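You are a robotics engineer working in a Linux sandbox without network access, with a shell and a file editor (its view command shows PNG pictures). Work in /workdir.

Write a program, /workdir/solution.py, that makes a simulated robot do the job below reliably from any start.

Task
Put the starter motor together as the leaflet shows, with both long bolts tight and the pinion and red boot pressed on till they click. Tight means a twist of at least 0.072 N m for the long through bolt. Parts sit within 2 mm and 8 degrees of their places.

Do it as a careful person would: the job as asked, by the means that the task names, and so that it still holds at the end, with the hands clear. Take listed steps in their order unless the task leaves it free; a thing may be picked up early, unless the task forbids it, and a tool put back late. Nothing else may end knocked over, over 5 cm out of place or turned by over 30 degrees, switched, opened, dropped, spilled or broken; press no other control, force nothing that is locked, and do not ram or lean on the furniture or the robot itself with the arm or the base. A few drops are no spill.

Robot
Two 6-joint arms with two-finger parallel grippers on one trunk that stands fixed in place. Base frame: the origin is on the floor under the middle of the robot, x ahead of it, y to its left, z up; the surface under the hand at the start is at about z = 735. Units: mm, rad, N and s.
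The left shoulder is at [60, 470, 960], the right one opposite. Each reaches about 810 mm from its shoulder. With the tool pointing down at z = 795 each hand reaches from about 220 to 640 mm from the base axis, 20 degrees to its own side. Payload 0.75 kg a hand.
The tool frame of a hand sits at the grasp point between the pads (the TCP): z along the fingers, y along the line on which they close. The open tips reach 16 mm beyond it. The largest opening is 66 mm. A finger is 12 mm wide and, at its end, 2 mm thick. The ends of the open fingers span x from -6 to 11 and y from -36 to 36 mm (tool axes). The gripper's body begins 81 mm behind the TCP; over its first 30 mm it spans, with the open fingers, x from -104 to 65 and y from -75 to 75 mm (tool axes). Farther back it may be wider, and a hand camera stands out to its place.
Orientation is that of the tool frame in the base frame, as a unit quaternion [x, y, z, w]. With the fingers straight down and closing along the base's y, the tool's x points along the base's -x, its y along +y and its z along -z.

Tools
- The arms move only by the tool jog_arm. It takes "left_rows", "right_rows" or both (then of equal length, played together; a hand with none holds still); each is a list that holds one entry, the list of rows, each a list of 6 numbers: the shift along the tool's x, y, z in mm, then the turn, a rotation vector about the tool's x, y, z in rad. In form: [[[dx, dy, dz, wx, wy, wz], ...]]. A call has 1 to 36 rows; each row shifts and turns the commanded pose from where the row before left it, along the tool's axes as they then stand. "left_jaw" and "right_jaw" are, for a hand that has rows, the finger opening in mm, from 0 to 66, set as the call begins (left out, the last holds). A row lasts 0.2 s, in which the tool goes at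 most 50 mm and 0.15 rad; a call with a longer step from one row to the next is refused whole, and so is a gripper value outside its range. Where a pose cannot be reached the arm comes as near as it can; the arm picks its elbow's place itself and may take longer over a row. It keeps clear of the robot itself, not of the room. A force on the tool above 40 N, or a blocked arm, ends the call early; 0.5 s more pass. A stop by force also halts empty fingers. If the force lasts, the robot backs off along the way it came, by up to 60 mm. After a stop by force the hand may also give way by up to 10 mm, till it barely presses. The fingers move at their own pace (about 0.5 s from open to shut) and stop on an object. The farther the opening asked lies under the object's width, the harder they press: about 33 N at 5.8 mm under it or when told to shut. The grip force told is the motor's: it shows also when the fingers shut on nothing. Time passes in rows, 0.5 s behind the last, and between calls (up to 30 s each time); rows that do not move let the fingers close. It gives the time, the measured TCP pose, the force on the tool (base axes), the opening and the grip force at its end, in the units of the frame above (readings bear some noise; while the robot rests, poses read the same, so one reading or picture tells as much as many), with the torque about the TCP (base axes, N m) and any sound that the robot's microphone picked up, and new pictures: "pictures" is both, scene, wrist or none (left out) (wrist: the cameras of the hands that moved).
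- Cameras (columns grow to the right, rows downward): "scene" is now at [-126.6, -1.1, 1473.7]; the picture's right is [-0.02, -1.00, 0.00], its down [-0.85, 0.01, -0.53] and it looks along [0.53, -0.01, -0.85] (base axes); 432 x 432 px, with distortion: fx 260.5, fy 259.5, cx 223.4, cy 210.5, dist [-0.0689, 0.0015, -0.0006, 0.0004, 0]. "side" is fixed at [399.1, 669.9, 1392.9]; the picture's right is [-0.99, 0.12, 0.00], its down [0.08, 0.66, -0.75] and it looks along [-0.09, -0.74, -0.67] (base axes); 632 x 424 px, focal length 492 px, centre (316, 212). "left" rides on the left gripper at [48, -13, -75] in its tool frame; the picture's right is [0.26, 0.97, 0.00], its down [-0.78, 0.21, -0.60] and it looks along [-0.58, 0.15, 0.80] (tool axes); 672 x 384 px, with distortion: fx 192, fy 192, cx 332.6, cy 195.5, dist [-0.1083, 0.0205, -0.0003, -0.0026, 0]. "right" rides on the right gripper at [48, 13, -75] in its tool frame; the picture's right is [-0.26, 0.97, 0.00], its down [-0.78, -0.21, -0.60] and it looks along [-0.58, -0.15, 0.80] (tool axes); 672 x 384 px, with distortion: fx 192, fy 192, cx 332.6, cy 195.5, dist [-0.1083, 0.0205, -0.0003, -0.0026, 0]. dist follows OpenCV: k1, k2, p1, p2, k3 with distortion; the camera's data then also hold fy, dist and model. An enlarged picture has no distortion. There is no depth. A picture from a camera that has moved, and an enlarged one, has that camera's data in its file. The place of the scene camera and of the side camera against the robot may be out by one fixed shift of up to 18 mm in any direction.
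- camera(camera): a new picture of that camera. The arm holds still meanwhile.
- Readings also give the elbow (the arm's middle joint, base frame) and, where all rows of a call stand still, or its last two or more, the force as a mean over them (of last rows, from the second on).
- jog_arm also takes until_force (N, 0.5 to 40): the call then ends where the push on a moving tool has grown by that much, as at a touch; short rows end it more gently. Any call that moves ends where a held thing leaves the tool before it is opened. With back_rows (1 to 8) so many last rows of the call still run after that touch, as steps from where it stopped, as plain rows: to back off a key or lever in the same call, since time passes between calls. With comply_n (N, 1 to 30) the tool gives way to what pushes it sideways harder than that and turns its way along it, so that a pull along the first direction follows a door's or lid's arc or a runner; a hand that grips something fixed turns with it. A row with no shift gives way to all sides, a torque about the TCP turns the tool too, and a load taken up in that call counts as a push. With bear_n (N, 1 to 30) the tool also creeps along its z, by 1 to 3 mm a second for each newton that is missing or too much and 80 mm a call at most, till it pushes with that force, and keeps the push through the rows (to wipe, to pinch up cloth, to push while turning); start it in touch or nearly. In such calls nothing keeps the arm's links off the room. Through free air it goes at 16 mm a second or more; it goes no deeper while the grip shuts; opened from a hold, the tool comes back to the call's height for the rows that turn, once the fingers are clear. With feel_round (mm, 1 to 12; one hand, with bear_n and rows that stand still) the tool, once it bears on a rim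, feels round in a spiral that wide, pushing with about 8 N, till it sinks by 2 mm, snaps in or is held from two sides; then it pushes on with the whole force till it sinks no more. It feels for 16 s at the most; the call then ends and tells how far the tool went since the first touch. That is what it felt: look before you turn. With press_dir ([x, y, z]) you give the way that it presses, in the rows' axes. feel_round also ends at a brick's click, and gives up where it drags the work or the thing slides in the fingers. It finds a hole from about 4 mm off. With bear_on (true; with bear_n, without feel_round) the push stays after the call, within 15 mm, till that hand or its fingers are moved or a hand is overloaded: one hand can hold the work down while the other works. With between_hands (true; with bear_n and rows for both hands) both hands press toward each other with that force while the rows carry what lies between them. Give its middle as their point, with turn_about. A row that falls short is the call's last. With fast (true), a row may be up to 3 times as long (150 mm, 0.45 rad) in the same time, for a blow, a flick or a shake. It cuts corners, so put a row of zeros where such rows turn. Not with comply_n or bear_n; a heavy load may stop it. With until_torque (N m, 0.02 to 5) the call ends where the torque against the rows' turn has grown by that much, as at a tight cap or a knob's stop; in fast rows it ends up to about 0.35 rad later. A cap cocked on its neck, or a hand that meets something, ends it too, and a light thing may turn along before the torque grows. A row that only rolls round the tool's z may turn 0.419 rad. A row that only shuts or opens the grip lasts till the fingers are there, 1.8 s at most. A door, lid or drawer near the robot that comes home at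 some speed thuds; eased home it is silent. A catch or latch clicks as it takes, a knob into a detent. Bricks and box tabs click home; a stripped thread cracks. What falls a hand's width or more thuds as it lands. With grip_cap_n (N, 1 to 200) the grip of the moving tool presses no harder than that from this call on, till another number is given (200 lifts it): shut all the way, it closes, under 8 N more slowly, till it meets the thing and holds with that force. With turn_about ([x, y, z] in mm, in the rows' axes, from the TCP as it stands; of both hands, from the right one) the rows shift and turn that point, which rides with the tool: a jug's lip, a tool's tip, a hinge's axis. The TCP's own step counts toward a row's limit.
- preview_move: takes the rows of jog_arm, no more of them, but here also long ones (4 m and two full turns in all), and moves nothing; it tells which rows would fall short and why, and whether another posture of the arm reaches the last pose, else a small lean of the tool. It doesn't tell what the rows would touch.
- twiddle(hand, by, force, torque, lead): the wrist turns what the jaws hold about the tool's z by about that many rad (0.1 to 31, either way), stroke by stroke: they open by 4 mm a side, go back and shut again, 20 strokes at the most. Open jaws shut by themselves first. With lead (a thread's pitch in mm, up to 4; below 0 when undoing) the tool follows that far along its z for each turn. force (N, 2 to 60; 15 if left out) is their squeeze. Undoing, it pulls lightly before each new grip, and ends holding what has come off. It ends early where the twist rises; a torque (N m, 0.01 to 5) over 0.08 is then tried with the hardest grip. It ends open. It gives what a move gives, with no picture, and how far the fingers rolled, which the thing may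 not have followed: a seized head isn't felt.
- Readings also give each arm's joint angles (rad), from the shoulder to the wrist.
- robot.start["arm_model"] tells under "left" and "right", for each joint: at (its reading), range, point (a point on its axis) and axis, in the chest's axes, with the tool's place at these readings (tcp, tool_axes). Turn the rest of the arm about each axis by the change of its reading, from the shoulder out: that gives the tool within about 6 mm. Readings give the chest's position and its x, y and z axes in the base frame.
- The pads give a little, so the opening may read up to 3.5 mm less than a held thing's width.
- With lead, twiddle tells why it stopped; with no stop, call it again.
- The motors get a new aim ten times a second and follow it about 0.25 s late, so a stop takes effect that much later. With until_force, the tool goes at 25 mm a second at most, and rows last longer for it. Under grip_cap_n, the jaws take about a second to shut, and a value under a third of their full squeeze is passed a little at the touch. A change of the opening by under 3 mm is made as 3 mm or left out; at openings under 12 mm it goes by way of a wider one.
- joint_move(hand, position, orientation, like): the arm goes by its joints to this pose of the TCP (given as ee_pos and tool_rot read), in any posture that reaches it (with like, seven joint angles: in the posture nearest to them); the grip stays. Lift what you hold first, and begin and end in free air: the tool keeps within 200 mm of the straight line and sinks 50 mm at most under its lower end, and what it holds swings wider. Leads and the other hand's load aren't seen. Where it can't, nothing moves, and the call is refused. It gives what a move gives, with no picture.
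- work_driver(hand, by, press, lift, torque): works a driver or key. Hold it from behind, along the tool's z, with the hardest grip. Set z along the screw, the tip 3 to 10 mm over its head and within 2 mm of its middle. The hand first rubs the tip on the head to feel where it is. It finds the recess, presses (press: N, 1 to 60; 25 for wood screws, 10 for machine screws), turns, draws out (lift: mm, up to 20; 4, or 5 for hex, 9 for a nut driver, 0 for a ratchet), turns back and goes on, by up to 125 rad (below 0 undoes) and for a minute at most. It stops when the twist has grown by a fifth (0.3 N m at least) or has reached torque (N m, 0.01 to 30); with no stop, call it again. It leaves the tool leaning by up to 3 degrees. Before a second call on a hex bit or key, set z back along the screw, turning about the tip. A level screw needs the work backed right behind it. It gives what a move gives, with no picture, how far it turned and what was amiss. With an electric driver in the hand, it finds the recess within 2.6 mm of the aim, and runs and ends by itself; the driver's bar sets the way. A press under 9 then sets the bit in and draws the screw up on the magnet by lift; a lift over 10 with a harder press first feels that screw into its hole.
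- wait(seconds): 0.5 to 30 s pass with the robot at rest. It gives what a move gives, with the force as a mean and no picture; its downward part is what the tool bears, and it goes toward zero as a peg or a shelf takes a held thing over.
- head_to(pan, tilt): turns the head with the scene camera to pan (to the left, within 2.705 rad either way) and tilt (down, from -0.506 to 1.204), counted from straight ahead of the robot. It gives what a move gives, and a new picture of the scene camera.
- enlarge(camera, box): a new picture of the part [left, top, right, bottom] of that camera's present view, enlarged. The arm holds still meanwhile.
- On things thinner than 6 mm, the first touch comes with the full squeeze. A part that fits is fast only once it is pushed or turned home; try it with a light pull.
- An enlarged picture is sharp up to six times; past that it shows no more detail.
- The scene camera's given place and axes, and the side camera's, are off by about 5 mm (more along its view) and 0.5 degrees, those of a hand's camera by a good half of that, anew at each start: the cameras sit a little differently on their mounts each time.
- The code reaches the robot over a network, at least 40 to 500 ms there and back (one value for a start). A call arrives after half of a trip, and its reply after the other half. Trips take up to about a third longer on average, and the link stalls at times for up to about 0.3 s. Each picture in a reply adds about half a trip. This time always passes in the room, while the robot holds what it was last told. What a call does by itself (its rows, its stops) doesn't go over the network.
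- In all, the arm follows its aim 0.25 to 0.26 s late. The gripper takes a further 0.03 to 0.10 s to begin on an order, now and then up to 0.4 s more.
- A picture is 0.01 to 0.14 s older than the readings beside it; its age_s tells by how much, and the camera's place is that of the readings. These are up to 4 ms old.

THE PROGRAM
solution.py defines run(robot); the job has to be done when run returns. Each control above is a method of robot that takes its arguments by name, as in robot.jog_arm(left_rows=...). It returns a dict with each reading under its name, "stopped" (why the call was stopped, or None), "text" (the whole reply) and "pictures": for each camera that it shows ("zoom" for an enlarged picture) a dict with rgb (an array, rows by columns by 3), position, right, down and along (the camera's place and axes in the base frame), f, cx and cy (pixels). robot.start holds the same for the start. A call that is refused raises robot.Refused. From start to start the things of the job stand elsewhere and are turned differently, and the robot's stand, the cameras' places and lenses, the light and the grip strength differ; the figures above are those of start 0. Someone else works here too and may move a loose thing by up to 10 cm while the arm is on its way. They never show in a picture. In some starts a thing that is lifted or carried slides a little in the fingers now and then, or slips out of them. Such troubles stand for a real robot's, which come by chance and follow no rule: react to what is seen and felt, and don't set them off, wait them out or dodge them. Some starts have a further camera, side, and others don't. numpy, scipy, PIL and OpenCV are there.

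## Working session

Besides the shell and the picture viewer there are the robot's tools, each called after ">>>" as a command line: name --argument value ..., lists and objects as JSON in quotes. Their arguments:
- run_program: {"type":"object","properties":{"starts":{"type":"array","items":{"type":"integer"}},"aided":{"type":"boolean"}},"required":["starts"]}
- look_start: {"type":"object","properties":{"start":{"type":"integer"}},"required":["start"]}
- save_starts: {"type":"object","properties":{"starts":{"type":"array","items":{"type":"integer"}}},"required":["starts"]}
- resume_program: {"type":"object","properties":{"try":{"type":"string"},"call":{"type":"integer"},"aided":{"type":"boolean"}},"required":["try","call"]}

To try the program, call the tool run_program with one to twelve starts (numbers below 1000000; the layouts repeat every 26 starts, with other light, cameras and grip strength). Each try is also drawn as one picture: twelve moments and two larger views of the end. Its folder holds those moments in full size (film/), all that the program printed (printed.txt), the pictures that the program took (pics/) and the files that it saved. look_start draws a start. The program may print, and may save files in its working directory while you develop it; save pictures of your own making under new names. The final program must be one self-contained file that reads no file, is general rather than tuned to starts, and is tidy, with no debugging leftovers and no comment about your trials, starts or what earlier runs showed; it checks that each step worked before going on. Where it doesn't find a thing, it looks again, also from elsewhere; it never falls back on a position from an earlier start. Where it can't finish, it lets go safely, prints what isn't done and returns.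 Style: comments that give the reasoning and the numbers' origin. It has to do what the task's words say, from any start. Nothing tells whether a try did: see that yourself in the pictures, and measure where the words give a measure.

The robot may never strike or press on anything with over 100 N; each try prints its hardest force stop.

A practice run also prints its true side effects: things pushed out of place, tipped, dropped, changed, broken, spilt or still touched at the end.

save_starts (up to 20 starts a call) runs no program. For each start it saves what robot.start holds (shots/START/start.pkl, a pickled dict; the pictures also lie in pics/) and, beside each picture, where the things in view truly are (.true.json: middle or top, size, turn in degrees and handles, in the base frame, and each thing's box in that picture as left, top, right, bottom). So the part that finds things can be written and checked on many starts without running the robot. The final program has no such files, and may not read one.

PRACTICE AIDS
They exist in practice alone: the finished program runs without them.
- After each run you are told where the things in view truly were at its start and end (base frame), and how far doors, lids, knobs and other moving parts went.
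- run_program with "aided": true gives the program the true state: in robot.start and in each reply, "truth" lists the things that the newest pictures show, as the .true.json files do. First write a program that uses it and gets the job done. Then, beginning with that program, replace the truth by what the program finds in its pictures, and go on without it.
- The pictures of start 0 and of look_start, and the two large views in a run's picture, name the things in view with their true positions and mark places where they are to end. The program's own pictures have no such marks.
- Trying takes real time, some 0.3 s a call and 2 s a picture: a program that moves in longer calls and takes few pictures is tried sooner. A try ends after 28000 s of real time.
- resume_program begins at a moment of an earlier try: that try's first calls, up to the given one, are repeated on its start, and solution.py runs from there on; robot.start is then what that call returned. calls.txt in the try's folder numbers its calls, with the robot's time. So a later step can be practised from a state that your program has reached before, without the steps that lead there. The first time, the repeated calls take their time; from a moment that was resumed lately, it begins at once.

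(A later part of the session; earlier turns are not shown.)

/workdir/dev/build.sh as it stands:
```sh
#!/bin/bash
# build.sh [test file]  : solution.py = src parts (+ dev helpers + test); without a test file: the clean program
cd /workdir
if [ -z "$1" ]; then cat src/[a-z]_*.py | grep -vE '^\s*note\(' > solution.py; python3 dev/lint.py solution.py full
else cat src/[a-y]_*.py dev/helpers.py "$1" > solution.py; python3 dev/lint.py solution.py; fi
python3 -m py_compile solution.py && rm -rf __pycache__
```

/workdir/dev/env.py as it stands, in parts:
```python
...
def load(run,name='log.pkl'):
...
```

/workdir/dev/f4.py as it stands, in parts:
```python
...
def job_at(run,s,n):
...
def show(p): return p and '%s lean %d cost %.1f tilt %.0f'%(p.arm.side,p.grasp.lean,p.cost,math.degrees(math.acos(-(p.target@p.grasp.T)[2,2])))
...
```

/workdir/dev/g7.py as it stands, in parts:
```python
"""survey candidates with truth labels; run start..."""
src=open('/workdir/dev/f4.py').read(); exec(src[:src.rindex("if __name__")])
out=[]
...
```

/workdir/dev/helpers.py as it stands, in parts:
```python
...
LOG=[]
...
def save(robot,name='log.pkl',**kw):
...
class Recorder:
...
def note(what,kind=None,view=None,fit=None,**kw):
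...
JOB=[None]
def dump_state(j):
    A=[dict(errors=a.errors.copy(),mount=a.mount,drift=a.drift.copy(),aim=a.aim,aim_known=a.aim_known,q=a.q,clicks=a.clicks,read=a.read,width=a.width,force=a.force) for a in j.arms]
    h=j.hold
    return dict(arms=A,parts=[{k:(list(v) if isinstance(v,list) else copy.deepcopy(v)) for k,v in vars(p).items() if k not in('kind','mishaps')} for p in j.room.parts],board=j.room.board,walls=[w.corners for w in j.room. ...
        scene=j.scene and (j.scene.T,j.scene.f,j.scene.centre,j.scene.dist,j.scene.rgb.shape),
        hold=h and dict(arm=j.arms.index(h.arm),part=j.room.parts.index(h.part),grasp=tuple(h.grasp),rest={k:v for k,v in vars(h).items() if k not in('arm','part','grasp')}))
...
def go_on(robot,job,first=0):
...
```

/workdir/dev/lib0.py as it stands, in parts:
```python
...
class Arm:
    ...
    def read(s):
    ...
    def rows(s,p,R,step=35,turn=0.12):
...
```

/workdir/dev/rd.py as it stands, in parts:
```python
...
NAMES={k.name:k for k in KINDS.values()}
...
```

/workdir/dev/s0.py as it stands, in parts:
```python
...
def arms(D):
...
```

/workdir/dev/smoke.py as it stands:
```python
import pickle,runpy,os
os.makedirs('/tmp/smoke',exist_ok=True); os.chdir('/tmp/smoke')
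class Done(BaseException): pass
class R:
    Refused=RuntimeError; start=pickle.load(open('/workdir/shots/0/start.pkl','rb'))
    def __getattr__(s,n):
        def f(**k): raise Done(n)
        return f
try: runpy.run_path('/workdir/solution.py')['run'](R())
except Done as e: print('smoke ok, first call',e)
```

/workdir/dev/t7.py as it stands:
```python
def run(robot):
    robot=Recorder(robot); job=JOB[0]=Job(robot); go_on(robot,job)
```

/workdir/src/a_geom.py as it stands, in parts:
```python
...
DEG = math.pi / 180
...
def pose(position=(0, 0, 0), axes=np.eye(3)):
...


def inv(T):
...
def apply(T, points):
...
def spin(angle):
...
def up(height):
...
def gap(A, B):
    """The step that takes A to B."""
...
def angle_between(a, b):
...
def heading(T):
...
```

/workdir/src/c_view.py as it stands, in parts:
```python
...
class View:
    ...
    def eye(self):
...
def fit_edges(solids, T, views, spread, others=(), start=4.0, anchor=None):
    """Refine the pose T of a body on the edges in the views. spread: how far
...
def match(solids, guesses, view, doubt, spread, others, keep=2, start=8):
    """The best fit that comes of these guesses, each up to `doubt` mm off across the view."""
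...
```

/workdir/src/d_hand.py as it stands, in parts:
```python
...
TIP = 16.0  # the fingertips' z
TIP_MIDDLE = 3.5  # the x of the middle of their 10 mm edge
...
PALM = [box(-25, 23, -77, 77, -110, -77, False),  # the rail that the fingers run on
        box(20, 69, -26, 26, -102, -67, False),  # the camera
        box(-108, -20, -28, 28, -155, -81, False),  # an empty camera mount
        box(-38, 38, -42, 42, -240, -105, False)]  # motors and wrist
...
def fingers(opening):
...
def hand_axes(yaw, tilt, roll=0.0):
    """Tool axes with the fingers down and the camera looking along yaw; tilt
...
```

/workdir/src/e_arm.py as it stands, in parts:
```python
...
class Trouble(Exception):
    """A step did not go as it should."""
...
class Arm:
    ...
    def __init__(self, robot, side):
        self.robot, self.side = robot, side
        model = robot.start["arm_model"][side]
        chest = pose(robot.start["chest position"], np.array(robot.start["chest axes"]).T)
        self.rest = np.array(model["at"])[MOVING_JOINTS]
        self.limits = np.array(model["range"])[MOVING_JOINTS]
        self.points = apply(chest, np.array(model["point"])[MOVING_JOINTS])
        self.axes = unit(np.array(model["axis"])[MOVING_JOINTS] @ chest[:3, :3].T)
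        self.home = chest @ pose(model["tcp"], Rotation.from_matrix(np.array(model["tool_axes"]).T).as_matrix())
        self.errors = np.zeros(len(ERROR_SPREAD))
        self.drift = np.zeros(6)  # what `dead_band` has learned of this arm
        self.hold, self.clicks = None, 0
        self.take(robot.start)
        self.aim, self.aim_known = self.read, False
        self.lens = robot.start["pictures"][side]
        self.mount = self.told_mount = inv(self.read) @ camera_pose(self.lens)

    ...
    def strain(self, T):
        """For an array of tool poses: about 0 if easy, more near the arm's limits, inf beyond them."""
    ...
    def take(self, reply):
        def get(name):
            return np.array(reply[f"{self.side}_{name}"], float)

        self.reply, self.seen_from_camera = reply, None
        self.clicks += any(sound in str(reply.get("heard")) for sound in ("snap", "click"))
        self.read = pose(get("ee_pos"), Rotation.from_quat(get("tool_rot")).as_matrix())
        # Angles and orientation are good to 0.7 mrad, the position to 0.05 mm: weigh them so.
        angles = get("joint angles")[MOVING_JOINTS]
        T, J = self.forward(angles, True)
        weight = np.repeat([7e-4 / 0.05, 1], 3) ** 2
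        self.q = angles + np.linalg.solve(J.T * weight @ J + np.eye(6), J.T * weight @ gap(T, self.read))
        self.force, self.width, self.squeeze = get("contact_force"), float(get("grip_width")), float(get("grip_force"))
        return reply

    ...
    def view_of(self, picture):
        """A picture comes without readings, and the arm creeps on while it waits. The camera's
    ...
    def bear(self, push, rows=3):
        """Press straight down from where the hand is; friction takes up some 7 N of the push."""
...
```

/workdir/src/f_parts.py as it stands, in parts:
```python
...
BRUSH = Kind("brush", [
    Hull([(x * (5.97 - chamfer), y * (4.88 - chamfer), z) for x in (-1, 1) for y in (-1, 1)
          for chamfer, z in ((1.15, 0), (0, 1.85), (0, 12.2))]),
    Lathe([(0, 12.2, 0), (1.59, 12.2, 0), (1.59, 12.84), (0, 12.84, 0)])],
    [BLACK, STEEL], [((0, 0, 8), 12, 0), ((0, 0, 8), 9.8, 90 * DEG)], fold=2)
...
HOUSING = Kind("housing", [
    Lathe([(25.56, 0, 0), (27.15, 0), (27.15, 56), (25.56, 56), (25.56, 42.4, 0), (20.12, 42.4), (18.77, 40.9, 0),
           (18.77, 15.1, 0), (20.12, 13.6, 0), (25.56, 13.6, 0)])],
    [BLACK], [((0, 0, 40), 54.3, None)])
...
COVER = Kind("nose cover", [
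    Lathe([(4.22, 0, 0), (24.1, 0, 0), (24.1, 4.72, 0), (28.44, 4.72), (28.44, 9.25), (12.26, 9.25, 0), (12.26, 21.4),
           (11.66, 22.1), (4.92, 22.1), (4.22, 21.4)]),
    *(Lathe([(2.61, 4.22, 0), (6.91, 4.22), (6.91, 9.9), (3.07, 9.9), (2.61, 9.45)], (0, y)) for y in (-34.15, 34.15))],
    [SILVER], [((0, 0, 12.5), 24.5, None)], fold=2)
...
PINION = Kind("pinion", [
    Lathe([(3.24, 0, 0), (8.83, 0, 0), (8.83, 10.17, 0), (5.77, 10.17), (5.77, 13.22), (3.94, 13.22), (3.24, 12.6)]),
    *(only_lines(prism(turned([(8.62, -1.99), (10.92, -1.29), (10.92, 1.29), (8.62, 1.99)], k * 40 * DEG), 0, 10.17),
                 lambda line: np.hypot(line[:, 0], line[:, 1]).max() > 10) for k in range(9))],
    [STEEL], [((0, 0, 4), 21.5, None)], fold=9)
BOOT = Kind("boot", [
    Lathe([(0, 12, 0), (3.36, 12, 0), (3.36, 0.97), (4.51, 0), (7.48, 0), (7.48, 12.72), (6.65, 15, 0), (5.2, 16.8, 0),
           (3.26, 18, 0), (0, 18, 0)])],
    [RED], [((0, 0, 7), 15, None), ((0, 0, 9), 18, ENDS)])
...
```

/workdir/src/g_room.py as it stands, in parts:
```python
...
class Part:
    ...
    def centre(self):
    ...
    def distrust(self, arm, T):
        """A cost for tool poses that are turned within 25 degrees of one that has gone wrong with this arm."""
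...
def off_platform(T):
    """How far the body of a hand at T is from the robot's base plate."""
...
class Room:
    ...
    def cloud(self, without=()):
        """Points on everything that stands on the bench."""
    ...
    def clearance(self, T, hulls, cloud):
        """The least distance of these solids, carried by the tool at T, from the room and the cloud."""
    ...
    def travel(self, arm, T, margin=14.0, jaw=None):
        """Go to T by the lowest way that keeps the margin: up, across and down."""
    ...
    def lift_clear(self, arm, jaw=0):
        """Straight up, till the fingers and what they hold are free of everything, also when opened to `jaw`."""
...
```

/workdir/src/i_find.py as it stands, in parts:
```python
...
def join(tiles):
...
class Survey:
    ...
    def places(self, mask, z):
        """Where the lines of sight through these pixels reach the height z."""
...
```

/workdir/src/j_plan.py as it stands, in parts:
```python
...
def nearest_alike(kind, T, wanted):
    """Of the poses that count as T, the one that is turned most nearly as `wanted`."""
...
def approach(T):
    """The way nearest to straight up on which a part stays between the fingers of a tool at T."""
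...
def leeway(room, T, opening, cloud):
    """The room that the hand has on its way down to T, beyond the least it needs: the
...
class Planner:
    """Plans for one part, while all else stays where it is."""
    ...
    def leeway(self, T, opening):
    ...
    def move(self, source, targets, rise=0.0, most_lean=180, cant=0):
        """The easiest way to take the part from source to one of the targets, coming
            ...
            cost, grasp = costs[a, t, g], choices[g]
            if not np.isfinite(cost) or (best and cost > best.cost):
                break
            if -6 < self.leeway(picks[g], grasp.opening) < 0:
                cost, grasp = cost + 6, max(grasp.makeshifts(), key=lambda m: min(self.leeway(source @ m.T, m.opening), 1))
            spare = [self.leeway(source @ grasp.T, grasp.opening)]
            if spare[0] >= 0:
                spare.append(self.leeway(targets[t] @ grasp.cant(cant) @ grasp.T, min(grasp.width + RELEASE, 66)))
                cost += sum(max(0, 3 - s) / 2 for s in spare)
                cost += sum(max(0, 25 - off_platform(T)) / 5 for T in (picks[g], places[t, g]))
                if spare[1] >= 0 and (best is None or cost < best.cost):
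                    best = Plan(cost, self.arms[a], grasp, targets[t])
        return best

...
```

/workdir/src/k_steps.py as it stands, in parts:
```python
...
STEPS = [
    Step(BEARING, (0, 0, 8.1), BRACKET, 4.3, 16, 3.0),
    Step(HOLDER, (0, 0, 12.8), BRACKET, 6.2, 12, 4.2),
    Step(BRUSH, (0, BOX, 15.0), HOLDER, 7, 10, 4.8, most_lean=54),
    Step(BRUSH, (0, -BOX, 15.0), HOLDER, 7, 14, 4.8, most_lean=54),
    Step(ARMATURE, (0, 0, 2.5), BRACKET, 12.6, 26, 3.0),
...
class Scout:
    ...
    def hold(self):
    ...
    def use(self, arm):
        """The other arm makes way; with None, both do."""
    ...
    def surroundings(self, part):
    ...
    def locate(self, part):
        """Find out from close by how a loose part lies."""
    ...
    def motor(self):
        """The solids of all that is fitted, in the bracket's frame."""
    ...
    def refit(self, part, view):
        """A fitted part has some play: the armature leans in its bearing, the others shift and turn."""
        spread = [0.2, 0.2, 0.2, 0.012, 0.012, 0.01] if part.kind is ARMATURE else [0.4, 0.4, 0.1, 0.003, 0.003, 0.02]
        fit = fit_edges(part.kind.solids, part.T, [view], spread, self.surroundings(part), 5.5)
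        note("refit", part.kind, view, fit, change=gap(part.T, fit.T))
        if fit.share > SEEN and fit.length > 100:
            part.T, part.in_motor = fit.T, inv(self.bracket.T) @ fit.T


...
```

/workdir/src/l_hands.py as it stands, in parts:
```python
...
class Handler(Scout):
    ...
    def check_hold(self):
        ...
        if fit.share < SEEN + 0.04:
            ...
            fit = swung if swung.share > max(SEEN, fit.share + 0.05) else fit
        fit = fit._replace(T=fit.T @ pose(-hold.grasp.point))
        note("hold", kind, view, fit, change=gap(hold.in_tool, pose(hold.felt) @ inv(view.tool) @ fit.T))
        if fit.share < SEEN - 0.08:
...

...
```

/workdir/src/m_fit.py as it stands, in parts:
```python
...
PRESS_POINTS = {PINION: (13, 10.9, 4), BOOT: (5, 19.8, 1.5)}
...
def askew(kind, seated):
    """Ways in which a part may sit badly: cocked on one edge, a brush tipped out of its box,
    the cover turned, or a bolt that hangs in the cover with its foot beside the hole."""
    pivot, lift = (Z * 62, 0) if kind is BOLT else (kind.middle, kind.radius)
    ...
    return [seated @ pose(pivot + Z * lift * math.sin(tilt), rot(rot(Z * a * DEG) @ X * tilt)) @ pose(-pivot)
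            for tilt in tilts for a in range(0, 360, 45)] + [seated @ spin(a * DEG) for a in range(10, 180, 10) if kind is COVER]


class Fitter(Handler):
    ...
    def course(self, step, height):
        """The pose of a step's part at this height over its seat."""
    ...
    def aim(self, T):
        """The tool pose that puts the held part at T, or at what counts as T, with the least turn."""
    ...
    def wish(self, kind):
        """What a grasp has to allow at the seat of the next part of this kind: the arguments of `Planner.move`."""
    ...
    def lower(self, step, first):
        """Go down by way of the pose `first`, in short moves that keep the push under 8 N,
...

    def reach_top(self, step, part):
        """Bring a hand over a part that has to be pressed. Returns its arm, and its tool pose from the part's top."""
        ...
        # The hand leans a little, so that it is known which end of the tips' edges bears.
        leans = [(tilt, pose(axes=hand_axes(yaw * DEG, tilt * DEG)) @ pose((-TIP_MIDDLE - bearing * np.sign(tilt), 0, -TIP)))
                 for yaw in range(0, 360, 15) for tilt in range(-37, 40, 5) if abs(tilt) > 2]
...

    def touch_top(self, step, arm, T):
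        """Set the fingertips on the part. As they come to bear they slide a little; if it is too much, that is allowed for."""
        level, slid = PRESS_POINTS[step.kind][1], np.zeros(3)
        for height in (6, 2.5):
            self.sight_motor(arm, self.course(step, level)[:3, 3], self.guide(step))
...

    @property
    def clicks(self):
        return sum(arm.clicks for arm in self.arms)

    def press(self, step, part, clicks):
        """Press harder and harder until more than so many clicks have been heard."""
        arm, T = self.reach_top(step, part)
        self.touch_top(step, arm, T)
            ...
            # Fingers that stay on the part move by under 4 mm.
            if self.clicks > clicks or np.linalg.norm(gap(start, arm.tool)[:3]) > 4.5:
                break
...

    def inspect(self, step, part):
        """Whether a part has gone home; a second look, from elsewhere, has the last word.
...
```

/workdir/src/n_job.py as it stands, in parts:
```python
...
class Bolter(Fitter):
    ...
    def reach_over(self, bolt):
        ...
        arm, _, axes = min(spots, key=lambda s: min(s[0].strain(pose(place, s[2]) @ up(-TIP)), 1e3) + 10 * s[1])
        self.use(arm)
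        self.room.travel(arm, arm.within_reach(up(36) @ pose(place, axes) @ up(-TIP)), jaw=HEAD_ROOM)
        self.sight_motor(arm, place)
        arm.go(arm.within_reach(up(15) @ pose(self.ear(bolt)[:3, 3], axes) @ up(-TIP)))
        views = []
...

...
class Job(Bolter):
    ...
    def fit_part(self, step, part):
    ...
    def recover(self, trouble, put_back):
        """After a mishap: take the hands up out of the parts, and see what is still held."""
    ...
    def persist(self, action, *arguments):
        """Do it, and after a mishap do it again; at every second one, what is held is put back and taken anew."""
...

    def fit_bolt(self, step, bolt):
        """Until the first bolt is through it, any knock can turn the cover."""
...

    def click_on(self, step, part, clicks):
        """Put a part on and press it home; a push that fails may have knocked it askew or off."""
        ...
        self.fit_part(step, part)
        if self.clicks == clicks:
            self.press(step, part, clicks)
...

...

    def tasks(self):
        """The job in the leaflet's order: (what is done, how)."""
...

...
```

```bash
cd /workdir && python3 - <<'EOF'
def sub(f,a,b,n=1):
    s=open('src/'+f).read(); assert s.count(a)>=1,(f,a); assert n!=1 or s.count(a)==1,(f,a,s.count(a)); open('src/'+f,'w').write(s.replace(a,b))
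s=open('src/n_job.py').read()
a=s.index('    def fit_bolt('); b=s.index('    def tasks(')
s=s[:a]+'''    def click_on(self, step, part):
        """Put a part on and press it home. A push that fails may knock it askew or off, so each attempt looks anew."""
        part.in_motor = None
        self.fit_part(step, part)
        if not self.clicked:
            self.press(step, part)

    def carry_out(self, step):
        loose = [p for p in self.room.parts if p.kind is step.kind and p.in_motor is None]
        part = min(loose, key=lambda p: np.inf if p.T is None else -p.centre[1])
        self.persist(self.click_on if step.kind in PRESS_POINTS else self.fit_part, step, part)

'''+s[b:]
open('src/n_job.py','w').write(s)
sub('m_fit.py','''    def clicks(self):
        return sum(arm.clicks for arm in self.arms)

    def press(self, step, part, clicks):
        """Press harder and harder until more than so many clicks have been heard."""''','''    def clicked(self):
        """Whether a click has been heard since the last part was brought to the motor."""
        return any(arm.clicked for arm in self.arms)

    def press(self, step, part):
        """Press harder and harder until it clicks."""''')
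sub('m_fit.py','if self.clicks > clicks or np','if self.clicked or np')
sub('m_fit.py','if self.clicks == clicks:','if not self.clicked:')
sub('m_fit.py','''        self.use(arm)
        hold.cant, above''','''        self.use(arm)
        for each in self.arms:
            each.clicked = False
        hold.cant, above''')
sub('e_arm.py','self.hold, self.clicks = None, 0','self.hold, self.clicked = None, False')
sub('e_arm.py','self.clicks += any(','self.clicked |= any(')
sub('m_fit.py','''    """Ways in which a part may sit badly: cocked on one edge, a brush tipped out of its box,
    the cover turned, or a bolt that hangs in the cover with its foot beside the hole."""''','''    """Ways in which a part may sit badly: cocked on one edge, a brush tipped out of its
    box, or a bolt that hangs in the cover with its foot beside the hole."""''')
sub('m_fit.py',''' + [seated @ spin(a * DEG) for a in range(10, 180, 10) if kind is COVER]''','')
EOF
sed -i 's/clicks=a.clicks/clicked=a.clicked,seen_from_camera=None/' dev/helpers.py
dev/build.sh dev/t7.py; python3 dev/smoke.py; cat dev/env.py | head; cat > dev/h4.py <<'EOF'
"""cover yaw search on logged refit pictures"""
exec(open('/workdir/dev/rd.py').read().split("if __name__")[0])
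import time
for s in map(int,sys.argv[1:]):
    d=pickle.load(open('/workdir/runs/063_start%d/log.pkl'%s,'rb')); out=[]
    for e in d['log']:
        if e.get('what')=='refit' and e['kind']=='nose cover':
            v=view_of(e); w=abs(e['hand'][0][1])*2-.24
            v.near=[(fingers(w),e['tool'])]+([(NAMES[e['held'][0]].solids,e['held'][1])] if e['held'] else [])
            others=[(NAMES[n].solids,T) for n,T in e['world'] if n!='nose cover' and np.linalg.norm((T-e['T'])[:2,3])<60]
            T=[T for n,T in e['world'] if n=='nose cover'][0]; t=time.time()
            sp=[0.4, 0.4, 0.1, 0.003, 0.003, 0.02]
            fit=fit_edges(COVER.solids,T,[v],sp,others,5.5)
            m=match(COVER.solids,[fit.T@spin(a*DEG) for a in range(-45,46,3)],v,.3,sp,others,start=5.5)
            out.append('%d/%+d/%.0f'%(100*fit.share,round(100*(m.share-fit.share)),heading(inv(fit.T)@m.T)/DEG))
    print(s,' '.join(out),'%.1fs'%(time.time()-t),flush=True)
EOF
python3 dev/h4.py 145 130 131 132 134 & python3 dev/h4.py 135 136 141 142 144 146; wait
```

```text
smoke ok, first call joint_move
"""exec all src parts into this namespace"""
import glob, pickle, sys, os, time
for _f in sorted(glob.glob('/workdir/src/[a-y]_*.py')):
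    exec(compile(open(_f).read(), _f, 'exec'))
np.set_printoptions(precision=2,suppress=True,linewidth=170)
def load(run,name='log.pkl'):
    return pickle.load(open(glob.glob(f'/workdir/runs/{run:03d}_*/{name}')[0],'rb'))
def draw(view,bodies,k=2,others=(),pitch=None,crop=None,cols=((0,255,0),(255,0,255),(0,255,255),(255,128,0))):
    im=cv2.resize(view.rgb[...,::-1],None,fx=k,fy=k,interpolation=cv2.INTER_CUBIC)
    allp=[]
135 47/+0/0 47/+0/-0 65/+0/-0 48/+0/-0 50/+1/-0 46/+1/0 0.8s
145 48/+2/0 51/+0/0 50/+0/0 49/+0/0 46/+0/0 36/+9/29 43/-2/32 37/+18/31 0.6s
136 45/+0/-0 50/+0/0 76/+0/18 51/+0/0 52/+0/0 71/+0/0 0.5s
130 50/+0/0 51/+0/-0 69/+0/0 47/+1/-0 48/+1/-0 49/+1/0 0.7s
141 45/+2/-0 47/+1/0 57/+1/0 51/+0/-0 51/+0/0 73/+0/0 0.6s
131 43/+1/0 44/+1/0 55/+0/0 44/+1/-0 47/+0/-0 47/+2/0 0.7s
142 54/+0/0 55/+0/0 71/+0/-0 50/+1/-0 51/+1/-0 62/+0/-0 0.6s
132 54/+0/-0 53/+0/-0 68/+2/-0 50/+0/-0 51/+0/-0 57/+1/3 0.7s
144 52/+0/0 53/+0/0 71/+0/-0 51/+1/-0 52/+0/-0 52/+0/-0 0.7s
134 51/+0/0 53/+0/0 52/+0/0 72/+0/-0 47/+2/-0 50/+0/-0 49/+1/0 0.8s
146 54/+0/0 54/+0/0 70/+0/0 50/+0/-0 51/+0/0 53/+0/0 69/+0/0 0.6s
```

```bash
cd /workdir && python3 - <<'EOF'
def sub(f,a,b,n=1):
    s=open('src/'+f).read(); assert s.count(a)>=1,(f,a); assert n!=1 or s.count(a)==1,(f,a,s.count(a)); open('src/'+f,'w').write(s.replace(a,b))
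sub('k_steps.py','''        note("refit", part.kind''','''        if part.kind is COVER:
            # Till a bolt is through it, a knock can turn it a long way.
            guesses = [fit.T @ spin(a * DEG) for a in range(-45, 46, 3)]
            turned = match(COVER.solids, guesses, view, 0.3, spread, self.surroundings(part), start=5.5)
            fit = turned if turned.share > fit.share + 0.05 else fit
        note("refit", part.kind''')
EOF
cat > dev/t9.py <<'EOF'
def slide_tests(job):
    step=STEPS[-1]; part=job.room.parts[-1]; job.inspect(step,part); note('end'); print('DONE',job.robot.n); save(job.robot)
    if job.robot.n>1450: return
    seed=job.robot.start['left_ee_pos'][0]*7
    for k in range(4):
        PRESS_POINTS[BOOT]=[(5,18,1.5),(0,18,4)][k%2]; a=seed+(k//2)*2.1; off=2.5*np.array([math.cos(a),math.sin(a),0])
        try:
            arm,T=job.reach_top(step,part); job.touch_top(step,arm,pose(off)@T); start=arm.tool; rows=[]
            for push in (21,32,46):
                with contextlib.suppress(Stopped): arm.bear(push,6)
                rows.append(gap(start,arm.tool)[:3])
                if np.linalg.norm(rows[-1])>4.5: break
            note('slide',BOOT,variant=k%2,off=off,rows=np.array(rows),axes=T[:3,:3],width=arm.width)
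            arm.bear(0); job.room.lift_clear(arm)
        except Trouble as e: note('slide',BOOT,variant=k%2,off=off,why=str(e)); job.recover(e,False)
def run(robot):
    robot=Recorder(robot); job=JOB[0]=Job(robot); plain=list(job.tasks())
    job.tasks=lambda: plain+[('tests',lambda: slide_tests(job))]
    go_on(robot,job)
EOF
dev/build.sh dev/t9.py; python3 dev/smoke.py; cat > dev/h5.py <<'EOF'
"""offline exercise of changed code with a kinematic fake robot"""
src=open('/workdir/dev/f4.py').read(); exec(src[:src.rindex("if __name__")])
for s in (130,131,132,134,135,136,141,142,144,146):
    d=pickle.load(open('/workdir/runs/063_start%d/log.pkl'%s,'rb'))
    n=[e['n'] for e in d['log'] if e.get('what')=='touch' and e['kind']=='boot'][0]
    j=job_at(63,s,n); part=j.room.parts[-1]; j.use=lambda a:None; j.room.travel=lambda *a,**k:None; t=time.time(); out=[]
    for k in range(3):
        arm,T=j.reach_top(STEPS[-1],part); part.mishaps.append((arm,T[:3,:3])); out.append('%s %.0f c%.1f'%(arm.side,LOG[-1]['lean'],LOG[-1]['cost']))
    p=j.room.parts[-2]; arm,T=j.reach_top(STEPS[-2],p); out.append('pinion %s %.0f c%.1f'%(arm.side,LOG[-1]['lean'],LOG[-1]['cost']))
    j=job_at(63,s,100); part=j.room.parts[-1]; part.mishaps.append((j.arms[0],np.eye(3))); w=j.wish(BOOT); P=Planner(j.room,j.arms,part)
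    print(s,out,show(P.move(part.T,*w)),'%.0fs'%(time.time()-t))
EOF
python3 dev/h5.py; python3 dev/g7.py 63:135 63:140 63:132 63:145
```

```text
smoke ok, first call joint_move
130 ['right 18 c5.3', 'left 18 c5.9', 'right 18 c10.3', 'pinion right 8 c1.3'] None 5s
131 ['right 12 c2.6', 'right 12 c3.4', 'right 18 c5.8', 'pinion right 3 c0.1'] None 2s
132 ['left 18 c5.3', 'right 18 c5.4', 'left 18 c10.3', 'pinion right 8 c1.6'] None 5s
134 ['right 12 c5.3', 'left 18 c5.5', 'left 12 c6.0', 'pinion right 3 c0.1'] None 3s
135 ['right 12 c2.5', 'right 17 c5.1', 'right 18 c5.7', 'pinion right 3 c0.2'] None 2s
136 ['left 12 c2.9', 'left 12 c4.0', 'left 18 c5.4', 'pinion left 8 c1.3'] None 2s
141 ['left 18 c5.3', 'left 18 c10.3', 'left 18 c15.3', 'pinion left 3 c0.1'] None 4s
142 ['left 12 c5.0', 'left 18 c5.1', 'right 12 c8.5', 'pinion left 13 c3.3'] None 3s
144 ['right 12 c2.8', 'left 18 c5.3', 'left 12 c5.4', 'pinion right 8 c1.2'] None 2s
135 brac 0.34/0.01 cove 0.36/0.02 hous 0.17/0.01 arma 0.21/0.02 boot 0.29/0.07 ring 0.56/0.00 hold 0.27/-0.01 bear 0.23/0.00 shim 0.59/0.05 bolt 0.39/0.23 bolt 0.21/0.14 pini 0.24/0.04 brus 0.38/0.05 brus 0.34/0.05
140 brac 0.32/0.02 cove 0.33/0.02 hous 0.27/0.03 arma 0.21/0.08 boot 0.31/0.06 ring 0.60/0.00 hold 0.31/-0.01 bear 0.23/0.00 shim 0.63/0.05 bolt 0.38/0.16 bolt 0.37/0.16 pini 0.14/0.02 brus 0.32/0.07 brus -1.00/0.07
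132 brac 0.32/0.03 cove 0.35/-0.01 hous 0.26/0.06 arma 0.21/0.02 boot 0.31/0.07 ring 0.56/0.00 hold 0.32/-0.02 bear 0.29/0.00 shim 0.63/0.05 bolt 0.40/0.18 bolt 0.33/0.14 pini 0.20/0.05 brus 0.38/0.05 brus 0.37/0.05
145 brac 0.33/0.02 cove 0.34/0.01 hous 0.25/0.09 arma 0.22/0.02 boot 0.31/0.03 ring 0.55/0.40 hold 0.29/0.23 bear 0.27/0.00 shim 0.63/0.02 bolt 0.35/0.13 bolt 0.29/0.13 pini -1.00/0.19 brus 0.34/0.08 brus 0.33/0.08Traceback (most recent call last):
  File "/workdir/dev/h5.py", line 5, in <module>
    n=[e['n'] for e in d['log'] if e.get('what')=='touch' and e['kind']=='boot'][0]
      ~~~~~~~~~~~~~~~~~~~~~~~~~~~~~~~~~~~~~~~~~~~~~~~~~~~~~~~~~~~~~~~~~~~~~~~~~~^^^
IndexError: list index out of range
```

```bash
cd /workdir && cat > dev/t10.py <<'EOF'
def run(robot):
    robot=Recorder(robot); job=JOB[0]=Job(robot); plain=list(job.tasks())
    def brushes():
        for p in job.room.parts:
            if p.kind in (BRUSH,PINION): job.locate(p); print(p.kind.name,p.centre,robot.n)
    def boot():
        T=job.bracket.T; job.room.clutter=np.vstack([job.room.clutter]+[apply(T@pose(s.seat),s.kind.cloud) for s in STEPS if s.kind in(HOUSING,COVER)])
        job.carry_out(STEPS[-1])
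    job.tasks=lambda: plain[:1]+[('b',brushes),('boot',boot),('tests',lambda: slide_tests(job))]
    go_on(robot,job)
EOF
sed -n '1,/^def run/p' dev/t9.py | head -n -1 > /tmp/t.py; cat dev/t10.py >> /tmp/t.py; dev/build.sh /tmp/t.py; python3 dev/smoke.py
```

```text
smoke ok, first call joint_move
```

>>> run_program --starts '[140,145]' --aided true

```text
start 140: the program ran to its end; ended at 528 s after 223 calls; force stops 0; side effects: none; picture: runs/064_start140/film.png
truly, at the start (base frame, mm): starter end bracket middle [347.0, -68.0, 756.0], turned -89.0 degrees; ball bearing middle [288.0, 31.0, 756.0], turned -89.0 degrees; brown brush holder middle [287.0, 106.0, 758.0], turned -89.0 degrees; carbon brush middle [416.0, -149.0, 751.0], turned -143.0 degrees; carbon brush middle [408.0, 201.0, 751.0], turned 95.0 degrees; starter armature middle [481.0, 150.0, 785.0], turned -89.0 degrees; red seal ring middle [285.0, 186.0, 754.0], turned -89.0 degrees; black magnet housing middle [357.0, 183.0, 773.0], turned 8.0 degrees; brass shim middle [292.0, -164.0, 754.0], turned -89.0 degrees; starter nose cover middle [367.0, -213.0, 756.0], turned 89.0 degrees; long through bolt middle [424.0, -271.0, 782.0], turned -89.0 degrees; long through bolt middle [425.0, -321.0, 782.0], turned -89.0 degrees; steel pinion middle [473.0, -45.0, 747.0], turned -71.0 degrees; red terminal boot middle [464.0, -97.0, 752.0], turned -96.0 degrees; green cross screwdriver middle [218.0, -220.0, 760.0], turned -89.0 degrees; starter parts board middle [320.0, -68.0, 765.0], turned -89.0 degrees
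truly, at the end (base frame, mm): starter end bracket middle [348.0, -67.0, 756.0], turned -90.0 degrees; ball bearing middle [288.0, 31.0, 756.0], turned -89.0 degrees; brown brush holder middle [287.0, 106.0, 758.0], turned -89.0 degrees; carbon brush middle [416.0, -149.0, 751.0], turned -143.0 degrees; carbon brush middle [408.0, 201.0, 751.0], turned 95.0 degrees; starter armature middle [481.0, 150.0, 785.0], turned -89.0 degrees; red seal ring middle [285.0, 186.0, 754.0], turned -89.0 degrees; black magnet housing middle [357.0, 183.0, 773.0], turned 8.0 degrees; brass shim middle [292.0, -164.0, 754.0], turned -89.0 degrees; starter nose cover middle [367.0, -213.0, 756.0], turned 89.0 degrees; long through bolt middle [424.0, -271.0, 782.0], turned -89.0 degrees; long through bolt middle [425.0, -321.0, 782.0], turned -89.0 degrees; steel pinion middle [474.0, -45.0, 747.0], turned -71.0 degrees; red terminal boot middle [306.0, -67.0, 766.0], turned -102.0 degrees; yellow patch lead middle [464.0, -515.0, 737.0]; orange work shirt middle [539.0, 495.0, 781.0], its own corners (two of the hem, then the upper outer ends) [[499.0, 535.0, 737.0], [433.0, 460.0, 737.0], [555.0, 435.0, 736.0], [463.0, 601.0, 736.0]], the middle of its top edge [540.0, 497.0, 737.0], 12% lying open
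brush [ 424.75 -150.28  751.75] 59
brush [417.82 200.83 752.12] 83
pinion [483.61 -45.95 745.9 ] 86
Setback: the boot sits badly in the fingers.
Setback: the boot sits badly in the fingers.
Setback: there is no way to get at the boot.
Setback: there is no way to get at the boot.
Setback: there is no way to get at the boot.
Setback: there is no way to get at the boot.
Setback: there is no way to get at the boot.
GAVE UP boot there is no way to get at the boot
cpu 145

start 145: the program ran to its end; ended at 422 s after 195 calls; force stops 4, the hardest at 49 N; side effects: none; picture: runs/064_start145/film.png
truly, at the start (base frame, mm): starter end bracket middle [362.0, 70.0, 756.0], turned -90.0 degrees; ball bearing middle [305.0, 170.0, 756.0], turned -90.0 degrees; brown brush holder middle [305.0, 245.0, 758.0], turned -90.0 degrees; carbon brush middle [398.0, 135.0, 751.0], turned 144.0 degrees; carbon brush middle [401.0, 217.0, 751.0], turned -34.0 degrees; starter armature middle [466.0, 237.0, 795.0], turned 84.0 degrees; red seal ring middle [305.0, 325.0, 754.0], turned -90.0 degrees; black magnet housing middle [439.0, 331.0, 773.0], turned -105.0 degrees; brass shim middle [305.0, -25.0, 754.0], turned -90.0 degrees; starter nose cover middle [351.0, -119.0, 756.0], turned -24.0 degrees; long through bolt middle [435.0, -135.0, 782.0], turned -90.0 degrees; long through bolt middle [435.0, -185.0, 782.0], turned -90.0 degrees; steel pinion middle [497.0, -105.0, 741.0], turned 110.0 degrees; red terminal boot middle [475.0, 56.0, 752.0], turned -168.0 degrees; green cross screwdriver middle [230.0, -80.0, 760.0], turned -90.0 degrees; starter parts board middle [335.0, 70.0, 765.0], turned -90.0 degrees
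truly, at the end (base frame, mm): starter end bracket middle [360.0, 69.0, 756.0], turned -91.0 degrees; ball bearing middle [305.0, 170.0, 756.0], turned -90.0 degrees; brown brush holder middle [305.0, 245.0, 758.0], turned -90.0 degrees; carbon brush middle [398.0, 135.0, 751.0], turned 144.0 degrees; carbon brush middle [401.0, 217.0, 751.0], turned -34.0 degrees; starter armature middle [466.0, 237.0, 795.0], turned 84.0 degrees; red seal ring middle [305.0, 325.0, 754.0], turned -90.0 degrees; black magnet housing middle [439.0, 331.0, 773.0], turned -105.0 degrees; brass shim middle [305.0, -25.0, 754.0], turned -90.0 degrees; starter nose cover middle [351.0, -119.0, 756.0], turned -24.0 degrees; long through bolt middle [435.0, -135.0, 782.0], turned -90.0 degrees; long through bolt middle [435.0, -185.0, 782.0], turned -90.0 degrees; steel pinion middle [497.0, -105.0, 741.0], turned 110.0 degrees; red terminal boot middle [318.0, 70.0, 765.0], turned -60.0 degrees; red patch lead middle [464.0, -545.0, 737.0]; yellow patch lead middle [464.0, -415.0, 737.0]
brush [398.49 238.95 751.47] 59
brush [395.76 157.37 752.3 ] 61
pinion [495.29 -83.59 738.89] 64
DONE 139
DONE
cpu 94
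```

```bash
cd /workdir; python3 dev/rd.py 64 140 86-223 | cut -c1-170 | head -40; python3 dev/rd.py 64 145 100-200 | grep -E "touch|press|slide|plan" | cut -c1-150; python3 - <<'EOF'
import pickle,numpy as np
np.set_printoptions(precision=1,suppress=True)
for e in pickle.load(open('/workdir/runs/064_start145/log.pkl','rb'))['log']:
    if e.get('what')=='slide': print(e['variant'],e['off'],e.get('rows',np.zeros(0)).tolist() and e['rows'].round(1).tolist(),e.get('why'),e.get('width'))
EOF
```

```text
86 207s locate pinio 0.58
86 207s begin  task=2
88 210s locate boot 0.60
88 210s detour boot cost=42.54 arm=right lean=78
90 244s pregrasp boot 0.64
93 249s grasp boot [-0.5 0.4 0.1]
95 252s shut boot width=12.70
97 254s hold boot [-0.6 -0.1 -0.0|0.9 -0.2 -0.0] 0.63
99 258s hold boot [-0.0 0.0 -0.1|0.8 -0.1 -0.3] 0.60
109 276s locate boot 0.63
109 276s detour boot cost=19.65 arm=right lean=54
111 300s pregrasp boot 0.67
114 306s grasp boot [0.4 0.5 -0.4]
116 309s shut boot width=12.60
118 311s hold boot [0.3 -0.0 -0.1|-0.2 0.7 0.1] 0.65
121 320s hold boot [-0.0 0.0 0.0|-0.3 -0.3 -0.2] 0.67
132 343s locate boot 0.72
132 343s plan boot cost=1.84 arm=right lean=12
134 349s pregrasp boot 0.72
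141 361s grasp boot [-0.3 0.1 -0.0]
143 364s shut boot width=12.20
145 366s hold boot [-0.3 0.3 -1.6|-0.1 -1.2 -2.4] 0.66
147 374s hold boot [-0.1 -0.0 0.2|-0.5 0.0 -1.9] 0.64
148 374s motor brack [0.1 0.1 0.1|0.1 0.0 -0.0] 0.64
148 374s trouble  why=the boot sits badly in the fingers
152 381s hold boot [0.1 0.0 -0.3|-0.3 -0.1 -1.7] 0.63
153 381s motor brack [-0.3 0.1 0.1|0.1 0.0 0.0] 0.66
153 381s trouble  why=the boot sits badly in the fingers
157 392s hold boot [0.0 0.0 -0.1|-0.3 0.0 -1.9] 0.65
167 408s locate boot 0.71
167 408s plan boot cost=1.82 arm=right lean=12
169 414s pregrasp boot 0.72
173 421s grasp boot [0.5 0.0 -0.1]
175 424s shut boot width=13.20
177 426s hold boot [-0.2 -0.1 1.2|-0.6 0.0 -2.1] 0.65
179 433s hold boot [0.0 0.0 0.3|-1.4 1.6 -2.3] 0.59
180 433s motor brack [0.4 0.1 -0.1|-0.1 -0.0 0.0] 0.62
183 438s hold boot [0.7 0.3 -2.3|0.4 -0.7 -0.0] 0.60
184 438s motor brack [0.4 -0.1 0.3|-0.1 -0.0 0.0] 0.62
189 447s settled boot [0.5 -0.1 -2.1]
120 285s plan boot cost=5.47 arm=left lean=18.00
130 310s touch boot [0.2 -1.5 1.5|-0.2 0.0 0.0] F=[0.2 -0.1 1.1]
131 312s press boot push=14 F=[0.2 0.1 7.4] z=792.11
132 313s press boot push=21 F=[0.9 0.7 18.4] z=791.67
133 315s press boot push=27 F=[2.1 -1.7 17.8] z=791.17
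134 317s press boot push=32 F=[3.6 -4.4 25.3] z=790.33
139 324s plan boot cost=5.47 arm=left lean=18.00
145 335s touch boot [0.6 -0.6 2.4|-0.2 -0.2 -0.0] F=[-1.3 2.3 1.6]
148 340s slide boot variant=0 [1.6 -1.9 0.0] rows=<(3, 3)> axes=<(3, 3)> width=4.40
151 345s plan boot cost=8.93 arm=left lean=23.00
158 357s touch boot [0.5 -0.7 1.6|-0.3 -0.1 0.0] F=[0.0 0.7 1.0]
161 362s slide boot variant=1 [1.6 -1.9 0.0] rows=<(3, 3)> axes=<(3, 3)> width=0.10
164 367s plan boot cost=5.47 arm=left lean=18.00
172 381s touch boot [0.1 -1.2 2.4|-0.3 -0.3 -0.1] F=[-0.7 0.8 -0.1]
175 386s slide boot variant=0 [0.9 2.3 0.0] rows=<(3, 3)> axes=<(3, 3)> width=5.80
178 391s plan boot cost=8.75 arm=left lean=23.00
184 401s touch boot [0.4 -1.8 2.0|-0.6 -0.2 -0.1] F=[0.2 -1.8 1.4]
186 404s touch boot [0.3 -0.1 1.8|-0.5 -0.1 -0.2] F=[-0.6 0.8 3.1]
189 409s slide boot variant=1 [0.9 2.3 0.0] rows=<(3, 3)> axes=<(3, 3)> width=1.50
0 [ 1.6 -1.9  0. ] [[-0.1, 0.2, -0.5], [-0.5, 0.0, -0.7], [-0.6, -0.2, -0.2]] None 4.4
1 [ 1.6 -1.9  0. ] [[-0.3, 0.1, -0.7], [-0.4, 0.1, -0.9], [-0.5, 0.0, 0.2]] None 0.1
0 [0.9 2.3 0. ] [[-0.4, 0.1, -0.8], [-0.4, -0.1, -1.1], [-0.4, -0.1, -0.6]] None 5.8
1 [0.9 2.3 0. ] [[-0.2, -0.2, -0.7], [-0.2, -0.2, -0.9], [-0.6, 0.3, -0.8]] None 1.5
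```

```bash
cd /workdir && cat > dev/h6.py <<'EOF'
src=open('/workdir/dev/f4.py').read(); exec(src[:src.rindex("if __name__")])
j=job_at(64,140,148); h=j.hold; arm=h.arm; step=STEPS[-1]; cloud=j.room.cloud()
def rep(T,w):
    print(' tilt %.1f'%(angle_between(T[:3,2],-Z)/DEG),T[:3,0],T[:3,3],'strain %.1f'%arm.strain(T),'plat %.1f'%off_platform(T),[(round(j.room.clearance(pose(approach(T)*k)@T,fingers(w),cloud),1),round(j.room.clearance(pose(approach(T)*k)@T,PALM,cloud),1)) for k in (0,14,35)])
rep(h.target@h.grasp.T,20); rep(j.aim(j.course(step,step.release)),arm.width)
print(gap(inv(h.grasp.T),h.in_tool)[:3],gap(inv(h.grasp.T),h.in_tool)[3:]/DEG)
EOF
python3 dev/h6.py
```

```text
 tilt 12.0 [-0.98 -0.02 -0.21] [315.64 -68.8  782.88] strain 0.2 plat 28.7 [(np.float64(1.8), np.float64(28.7)), (np.float64(3.0), 30.0), (np.float64(5.0), 30.0)]
 tilt 11.0 [-0.98  0.02 -0.19] [316.14 -69.06 781.64] strain 0.2 plat 30.0 [(np.float64(-1.5), 30.0), (np.float64(0.6), 30.0), (np.float64(3.4), 30.0)]
[-0.24  0.25 -1.26] [-0.64 -1.   -4.37]
```

```bash
cd /workdir && python3 - <<'EOF'
def sub(f,a,b,n=1):
    s=open('src/'+f).read(); assert s.count(a)>=1,(f,a); assert n!=1 or s.count(a)==1,(f,a,s.count(a)); open('src/'+f,'w').write(s.replace(a,b))
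s=open('src/m_fit.py').read()
a=s.index('    def reach_top('); b=s.index('    def touch_top(')
s=s[:a]+'''    def plan_push(self, step, part):
        """The arm that presses a part most easily, and its tool pose from the part's top."""
        opening, level, bearing = PRESS_POINTS[step.kind]
        cloud, top = self.room.cloud([part]), pose(self.course(step, level)[:3, 3])
        # The hand leans a little, so that it is known which end of the tips' edges bears.
        # On the dome, which has a radius of about 6 mm, it may also lean sideways.
        leans = [(yaw, tilt, roll) for yaw in range(0, 360, 15) for tilt in range(-38, 40, 5) if abs(tilt) > 2
                 for roll in ((0, -9, 9, -17, 17) if step.kind is BOOT else (0,))]
        poses = np.array([pose(axes=hand_axes(yaw * DEG, tilt * DEG, roll * DEG))
                          @ pose((-TIP_MIDDLE - bearing * np.sign(tilt), 6 * math.sin(roll * DEG), -TIP)) for yaw, tilt, roll in leans])
        leaning = [(tilt / 8) ** 2 + (roll / 7) ** 2 for _, tilt, roll in leans]
        costs = np.array([arm.strain(top @ poses) + leaning + part.distrust(arm, poses) for arm in self.arms])
        best = np.inf, None, None
        for a, k in zip(*np.unravel_index(np.argsort(costs, axis=None), costs.shape)):
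            if costs[a, k] >= best[0]:
                break
            # The robot keeps its command clear of itself, and a hard push's command lies some 45 mm lower.
            cost = costs[a, k] + max(0, 5 - off_platform(up(-45) @ top @ poses[k])) / 2
            spare = leeway(self.room, up(-2) @ top @ poses[k], opening, cloud) if cost < best[0] else -1
            if spare >= 0 and cost + max(0, 3 - spare) < best[0]:
                best = cost + max(0, 3 - spare), self.arms[a], poses[k]
        if best[1] is None:
            raise Trouble(f"there is no way to get at the {step.kind.name}")
        note("plan", step.kind, cost=best[0], arm=best[1].side, lean=math.acos(-best[2][2, 2]) / DEG, roll=math.asin(best[2][2, 1]) / DEG)
        return best[1:]

'''+s[b:]
s=s.replace('''        level, slid = PRESS_POINTS[step.kind][1], np.zeros(3)
''','''        (opening, level, _), slid = PRESS_POINTS[step.kind], np.zeros(3)
        self.use(arm)
        self.room.travel(arm, pose(self.course(step, level + 14)[:3, 3]) @ T, margin=12, jaw=opening)
''').replace('self.reach_top(','self.plan_push(')
open('src/m_fit.py','w').write(s)
sub('j_plan.py','''                cost += sum(max(0, 3 - s) / 2 for s in spare)
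                cost += sum(max(0, 25 - off_platform(T)) / 5 for T in (picks[g], places[t, g]))
''','''                # The soft boot sits least exactly in the fingers, so it wants more room where it is put.
                cost += (max(0, 3 - spare[0]) + max(0, (6 if self.kind is BOOT else 3) - spare[1])) / 2
                cost += sum(max(0, 20 - off_platform(T)) / 5 for T in (picks[g], places[t, g]))
''')
sub('l_hands.py','''        fit = fit._replace(T=fit.T @ pose(-hold.grasp.point))
''','''        seen = fit.T @ pose(-hold.grasp.point)
        fit = fit._replace(T=seen if kind.fold else nearest_alike(kind, seen, hold.T))
''')
EOF
sed -i 's/reach_top/plan_push/g' dev/h5.py dev/t9.py; python3 - <<'EOF'
exec(open('/workdir/dev/env.py').read())
for r in (17,-17):
    A=hand_axes(0,0,r*DEG); T=pose(axes=A)@pose((-TIP_MIDDLE,6*math.sin(r*DEG),-TIP))
    print(r,[apply(T,(TIP_MIDDLE,y,TIP)) for y in (-2.5,2.5)])
EOF
```

```text
17 [array([ 0.  , -0.71, -0.22]), array([0.  , 4.07, 1.24])]
-17 [array([ 0.  , -4.07,  1.24]), array([ 0.  ,  0.71, -0.22])]
```

```bash
cd /workdir && python3 - <<'EOF'
def sub(f,a,b,n=1):
    s=open('src/'+f).read(); assert s.count(a)>=1,(f,a); assert n!=1 or s.count(a)==1,(f,a,s.count(a)); open('src/'+f,'w').write(s.replace(a,b))
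sub('m_fit.py','''        # The hand leans a little, so that it is known which end of the tips' edges bears.
        # On the dome, which has a radius of about 6 mm, it may also lean sideways.
''','''        # The hand leans a little, so that it is known which end of the tips' edges bears; on the dome also sideways.
''')
sub('m_fit.py','6 * math.sin(roll * DEG), -TIP))','0, -TIP))')
EOF
sed -i 's/for s in (130,131,132,134,135,136,141,142,144,146):/for run,s in [(64,140),(64,145)]+[(63,s) for s in (130,132,134,141,142)]:/; s/063_start%d\/log.pkl.%s/%03d_start%d\/log.pkl'"'"'%(run,s)/; s/job_at(63,/job_at(run,/g; s/e.get(.what.)==.touch. and e\[.kind.\]==.boot.\]\[0\]/e.get("what")=="lower" and e["kind"]=="boot"][-1]/' dev/h5.py; sed -i "s/out.append('%s %.0f c%.1f'%(arm.side,LOG\[-1\]\['lean'\],LOG\[-1\]\['cost'\]))/out.append('%s %.0f r%.0f c%.1f'%(arm.side,LOG[-1]['lean'],LOG[-1]['roll'],LOG[-1]['cost']))/" dev/h5.py; python3 - <<'EOF'
s=open('/workdir/dev/h5.py').read()
s=s.replace("j=job_at(run,s,100); part=j.room.parts[-1]; part.mishaps.append((j.arms[0],np.eye(3))); w=j.wish(BOOT); P=Planner(j.room,j.arms,part)","n=[e['n'] for e in d['log'] if e.get('what')=='plan' and e['kind']=='boot'][0]; j=job_at(run,s,n); part=j.room.parts[-1]; w=j.wish(BOOT); P=Planner(j.room,j.arms,part)")
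s=s.replace("    p=j.room.parts[-2];","    p=j.room.parts[-2]\n    if run==63:")
open('/workdir/dev/h5.py','w').write(s)
EOF
python3 dev/h5.py
```

```text
140 ['right 17 r0 c6.2', 'right 17 r-17 c8.2', 'left 19 r-9 c8.5'] right lean 18 cost 2.8 tilt 18 13s
145 ['left 17 r0 c5.7', 'left 8 r0 c7.5', 'left 17 r17 c7.6'] left lean 12 cost 3.1 tilt 12 11s
130 ['right 8 r0 c4.8', 'right 17 r0 c5.7', 'left 8 r0 c6.0', 'pinion right 7 c1.9'] left lean 18 cost 4.2 tilt 18 9s
132 ['left 17 r0 c5.9', 'right 17 r0 c6.3', 'left 17 r17 c7.8', 'pinion right 7 c2.2'] left lean 18 cost 2.5 tilt 19 12s
134 ['right 12 r-9 c5.7', 'left 13 r0 c5.8', 'left 17 r0 c6.1', 'pinion right 3 c0.7'] left lean 24 cost 3.2 tilt 23 7s
141 ['left 17 r0 c5.8', 'left 17 r17 c7.8', 'left 8 r0 c8.5', 'pinion left 3 c0.7'] left lean 18 cost 3.3 tilt 18 10s
142 ['left 13 r0 c5.5', 'right 16 r-9 c5.9', 'left 17 r0 c6.6', 'pinion left 12 c3.7'] right lean 18 cost 9.4 tilt 18 10s
```

```bash
cd /workdir && python3 - <<'EOF'
def sub(f,a,b,n=1):
    s=open('src/'+f).read(); assert s.count(a)>=1,(f,a); assert n!=1 or s.count(a)==1,(f,a,s.count(a)); open('src/'+f,'w').write(s.replace(a,b))
sub('m_fit.py','''        leans = [(yaw, tilt, roll) for yaw in range(0, 360, 15) for tilt in range(-38, 40, 5) if abs(tilt) > 2
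''','''        leans = [(yaw, way * tilt, roll) for yaw in range(0, 360, 15) for way in (-1, 1) for tilt in (3, 8, 12, 17, 22, 28, 36)
''')
EOF
python3 dev/h5.py | cut -c1-100; dev/build.sh dev/t7.py; python3 dev/smoke.py; cp -r src bak/src_12
```

```text
140 ['right 17 r0 c6.2', 'right 17 r-17 c8.2', 'left 19 r-9 c8.5'] right lean 18 cost 2.8 tilt 18 15
145 ['left 17 r0 c5.7', 'left 8 r0 c7.5', 'left 17 r17 c7.6'] left lean 12 cost 3.1 tilt 12 12s
130 ['right 8 r0 c4.8', 'right 17 r0 c5.7', 'left 8 r0 c6.0', 'pinion right 8 c2.0'] left lean 18 co
132 ['left 17 r0 c5.9', 'right 17 r0 c6.3', 'left 17 r17 c7.8', 'pinion right 8 c2.2'] left lean 18 
134 ['right 15 r-9 c5.1', 'left 15 r-9 c5.9', 'left 17 r0 c6.1', 'pinion right 3 c0.7'] left lean 24
141 ['left 17 r0 c5.8', 'left 17 r17 c7.8', 'left 8 r0 c8.5', 'pinion left 3 c0.7'] left lean 18 cos
142 ['left 12 r0 c6.0', 'right 15 r-9 c6.3', 'left 17 r0 c6.6', 'pinion left 12 c3.7'] right lean 18
smoke ok, first call joint_move
```

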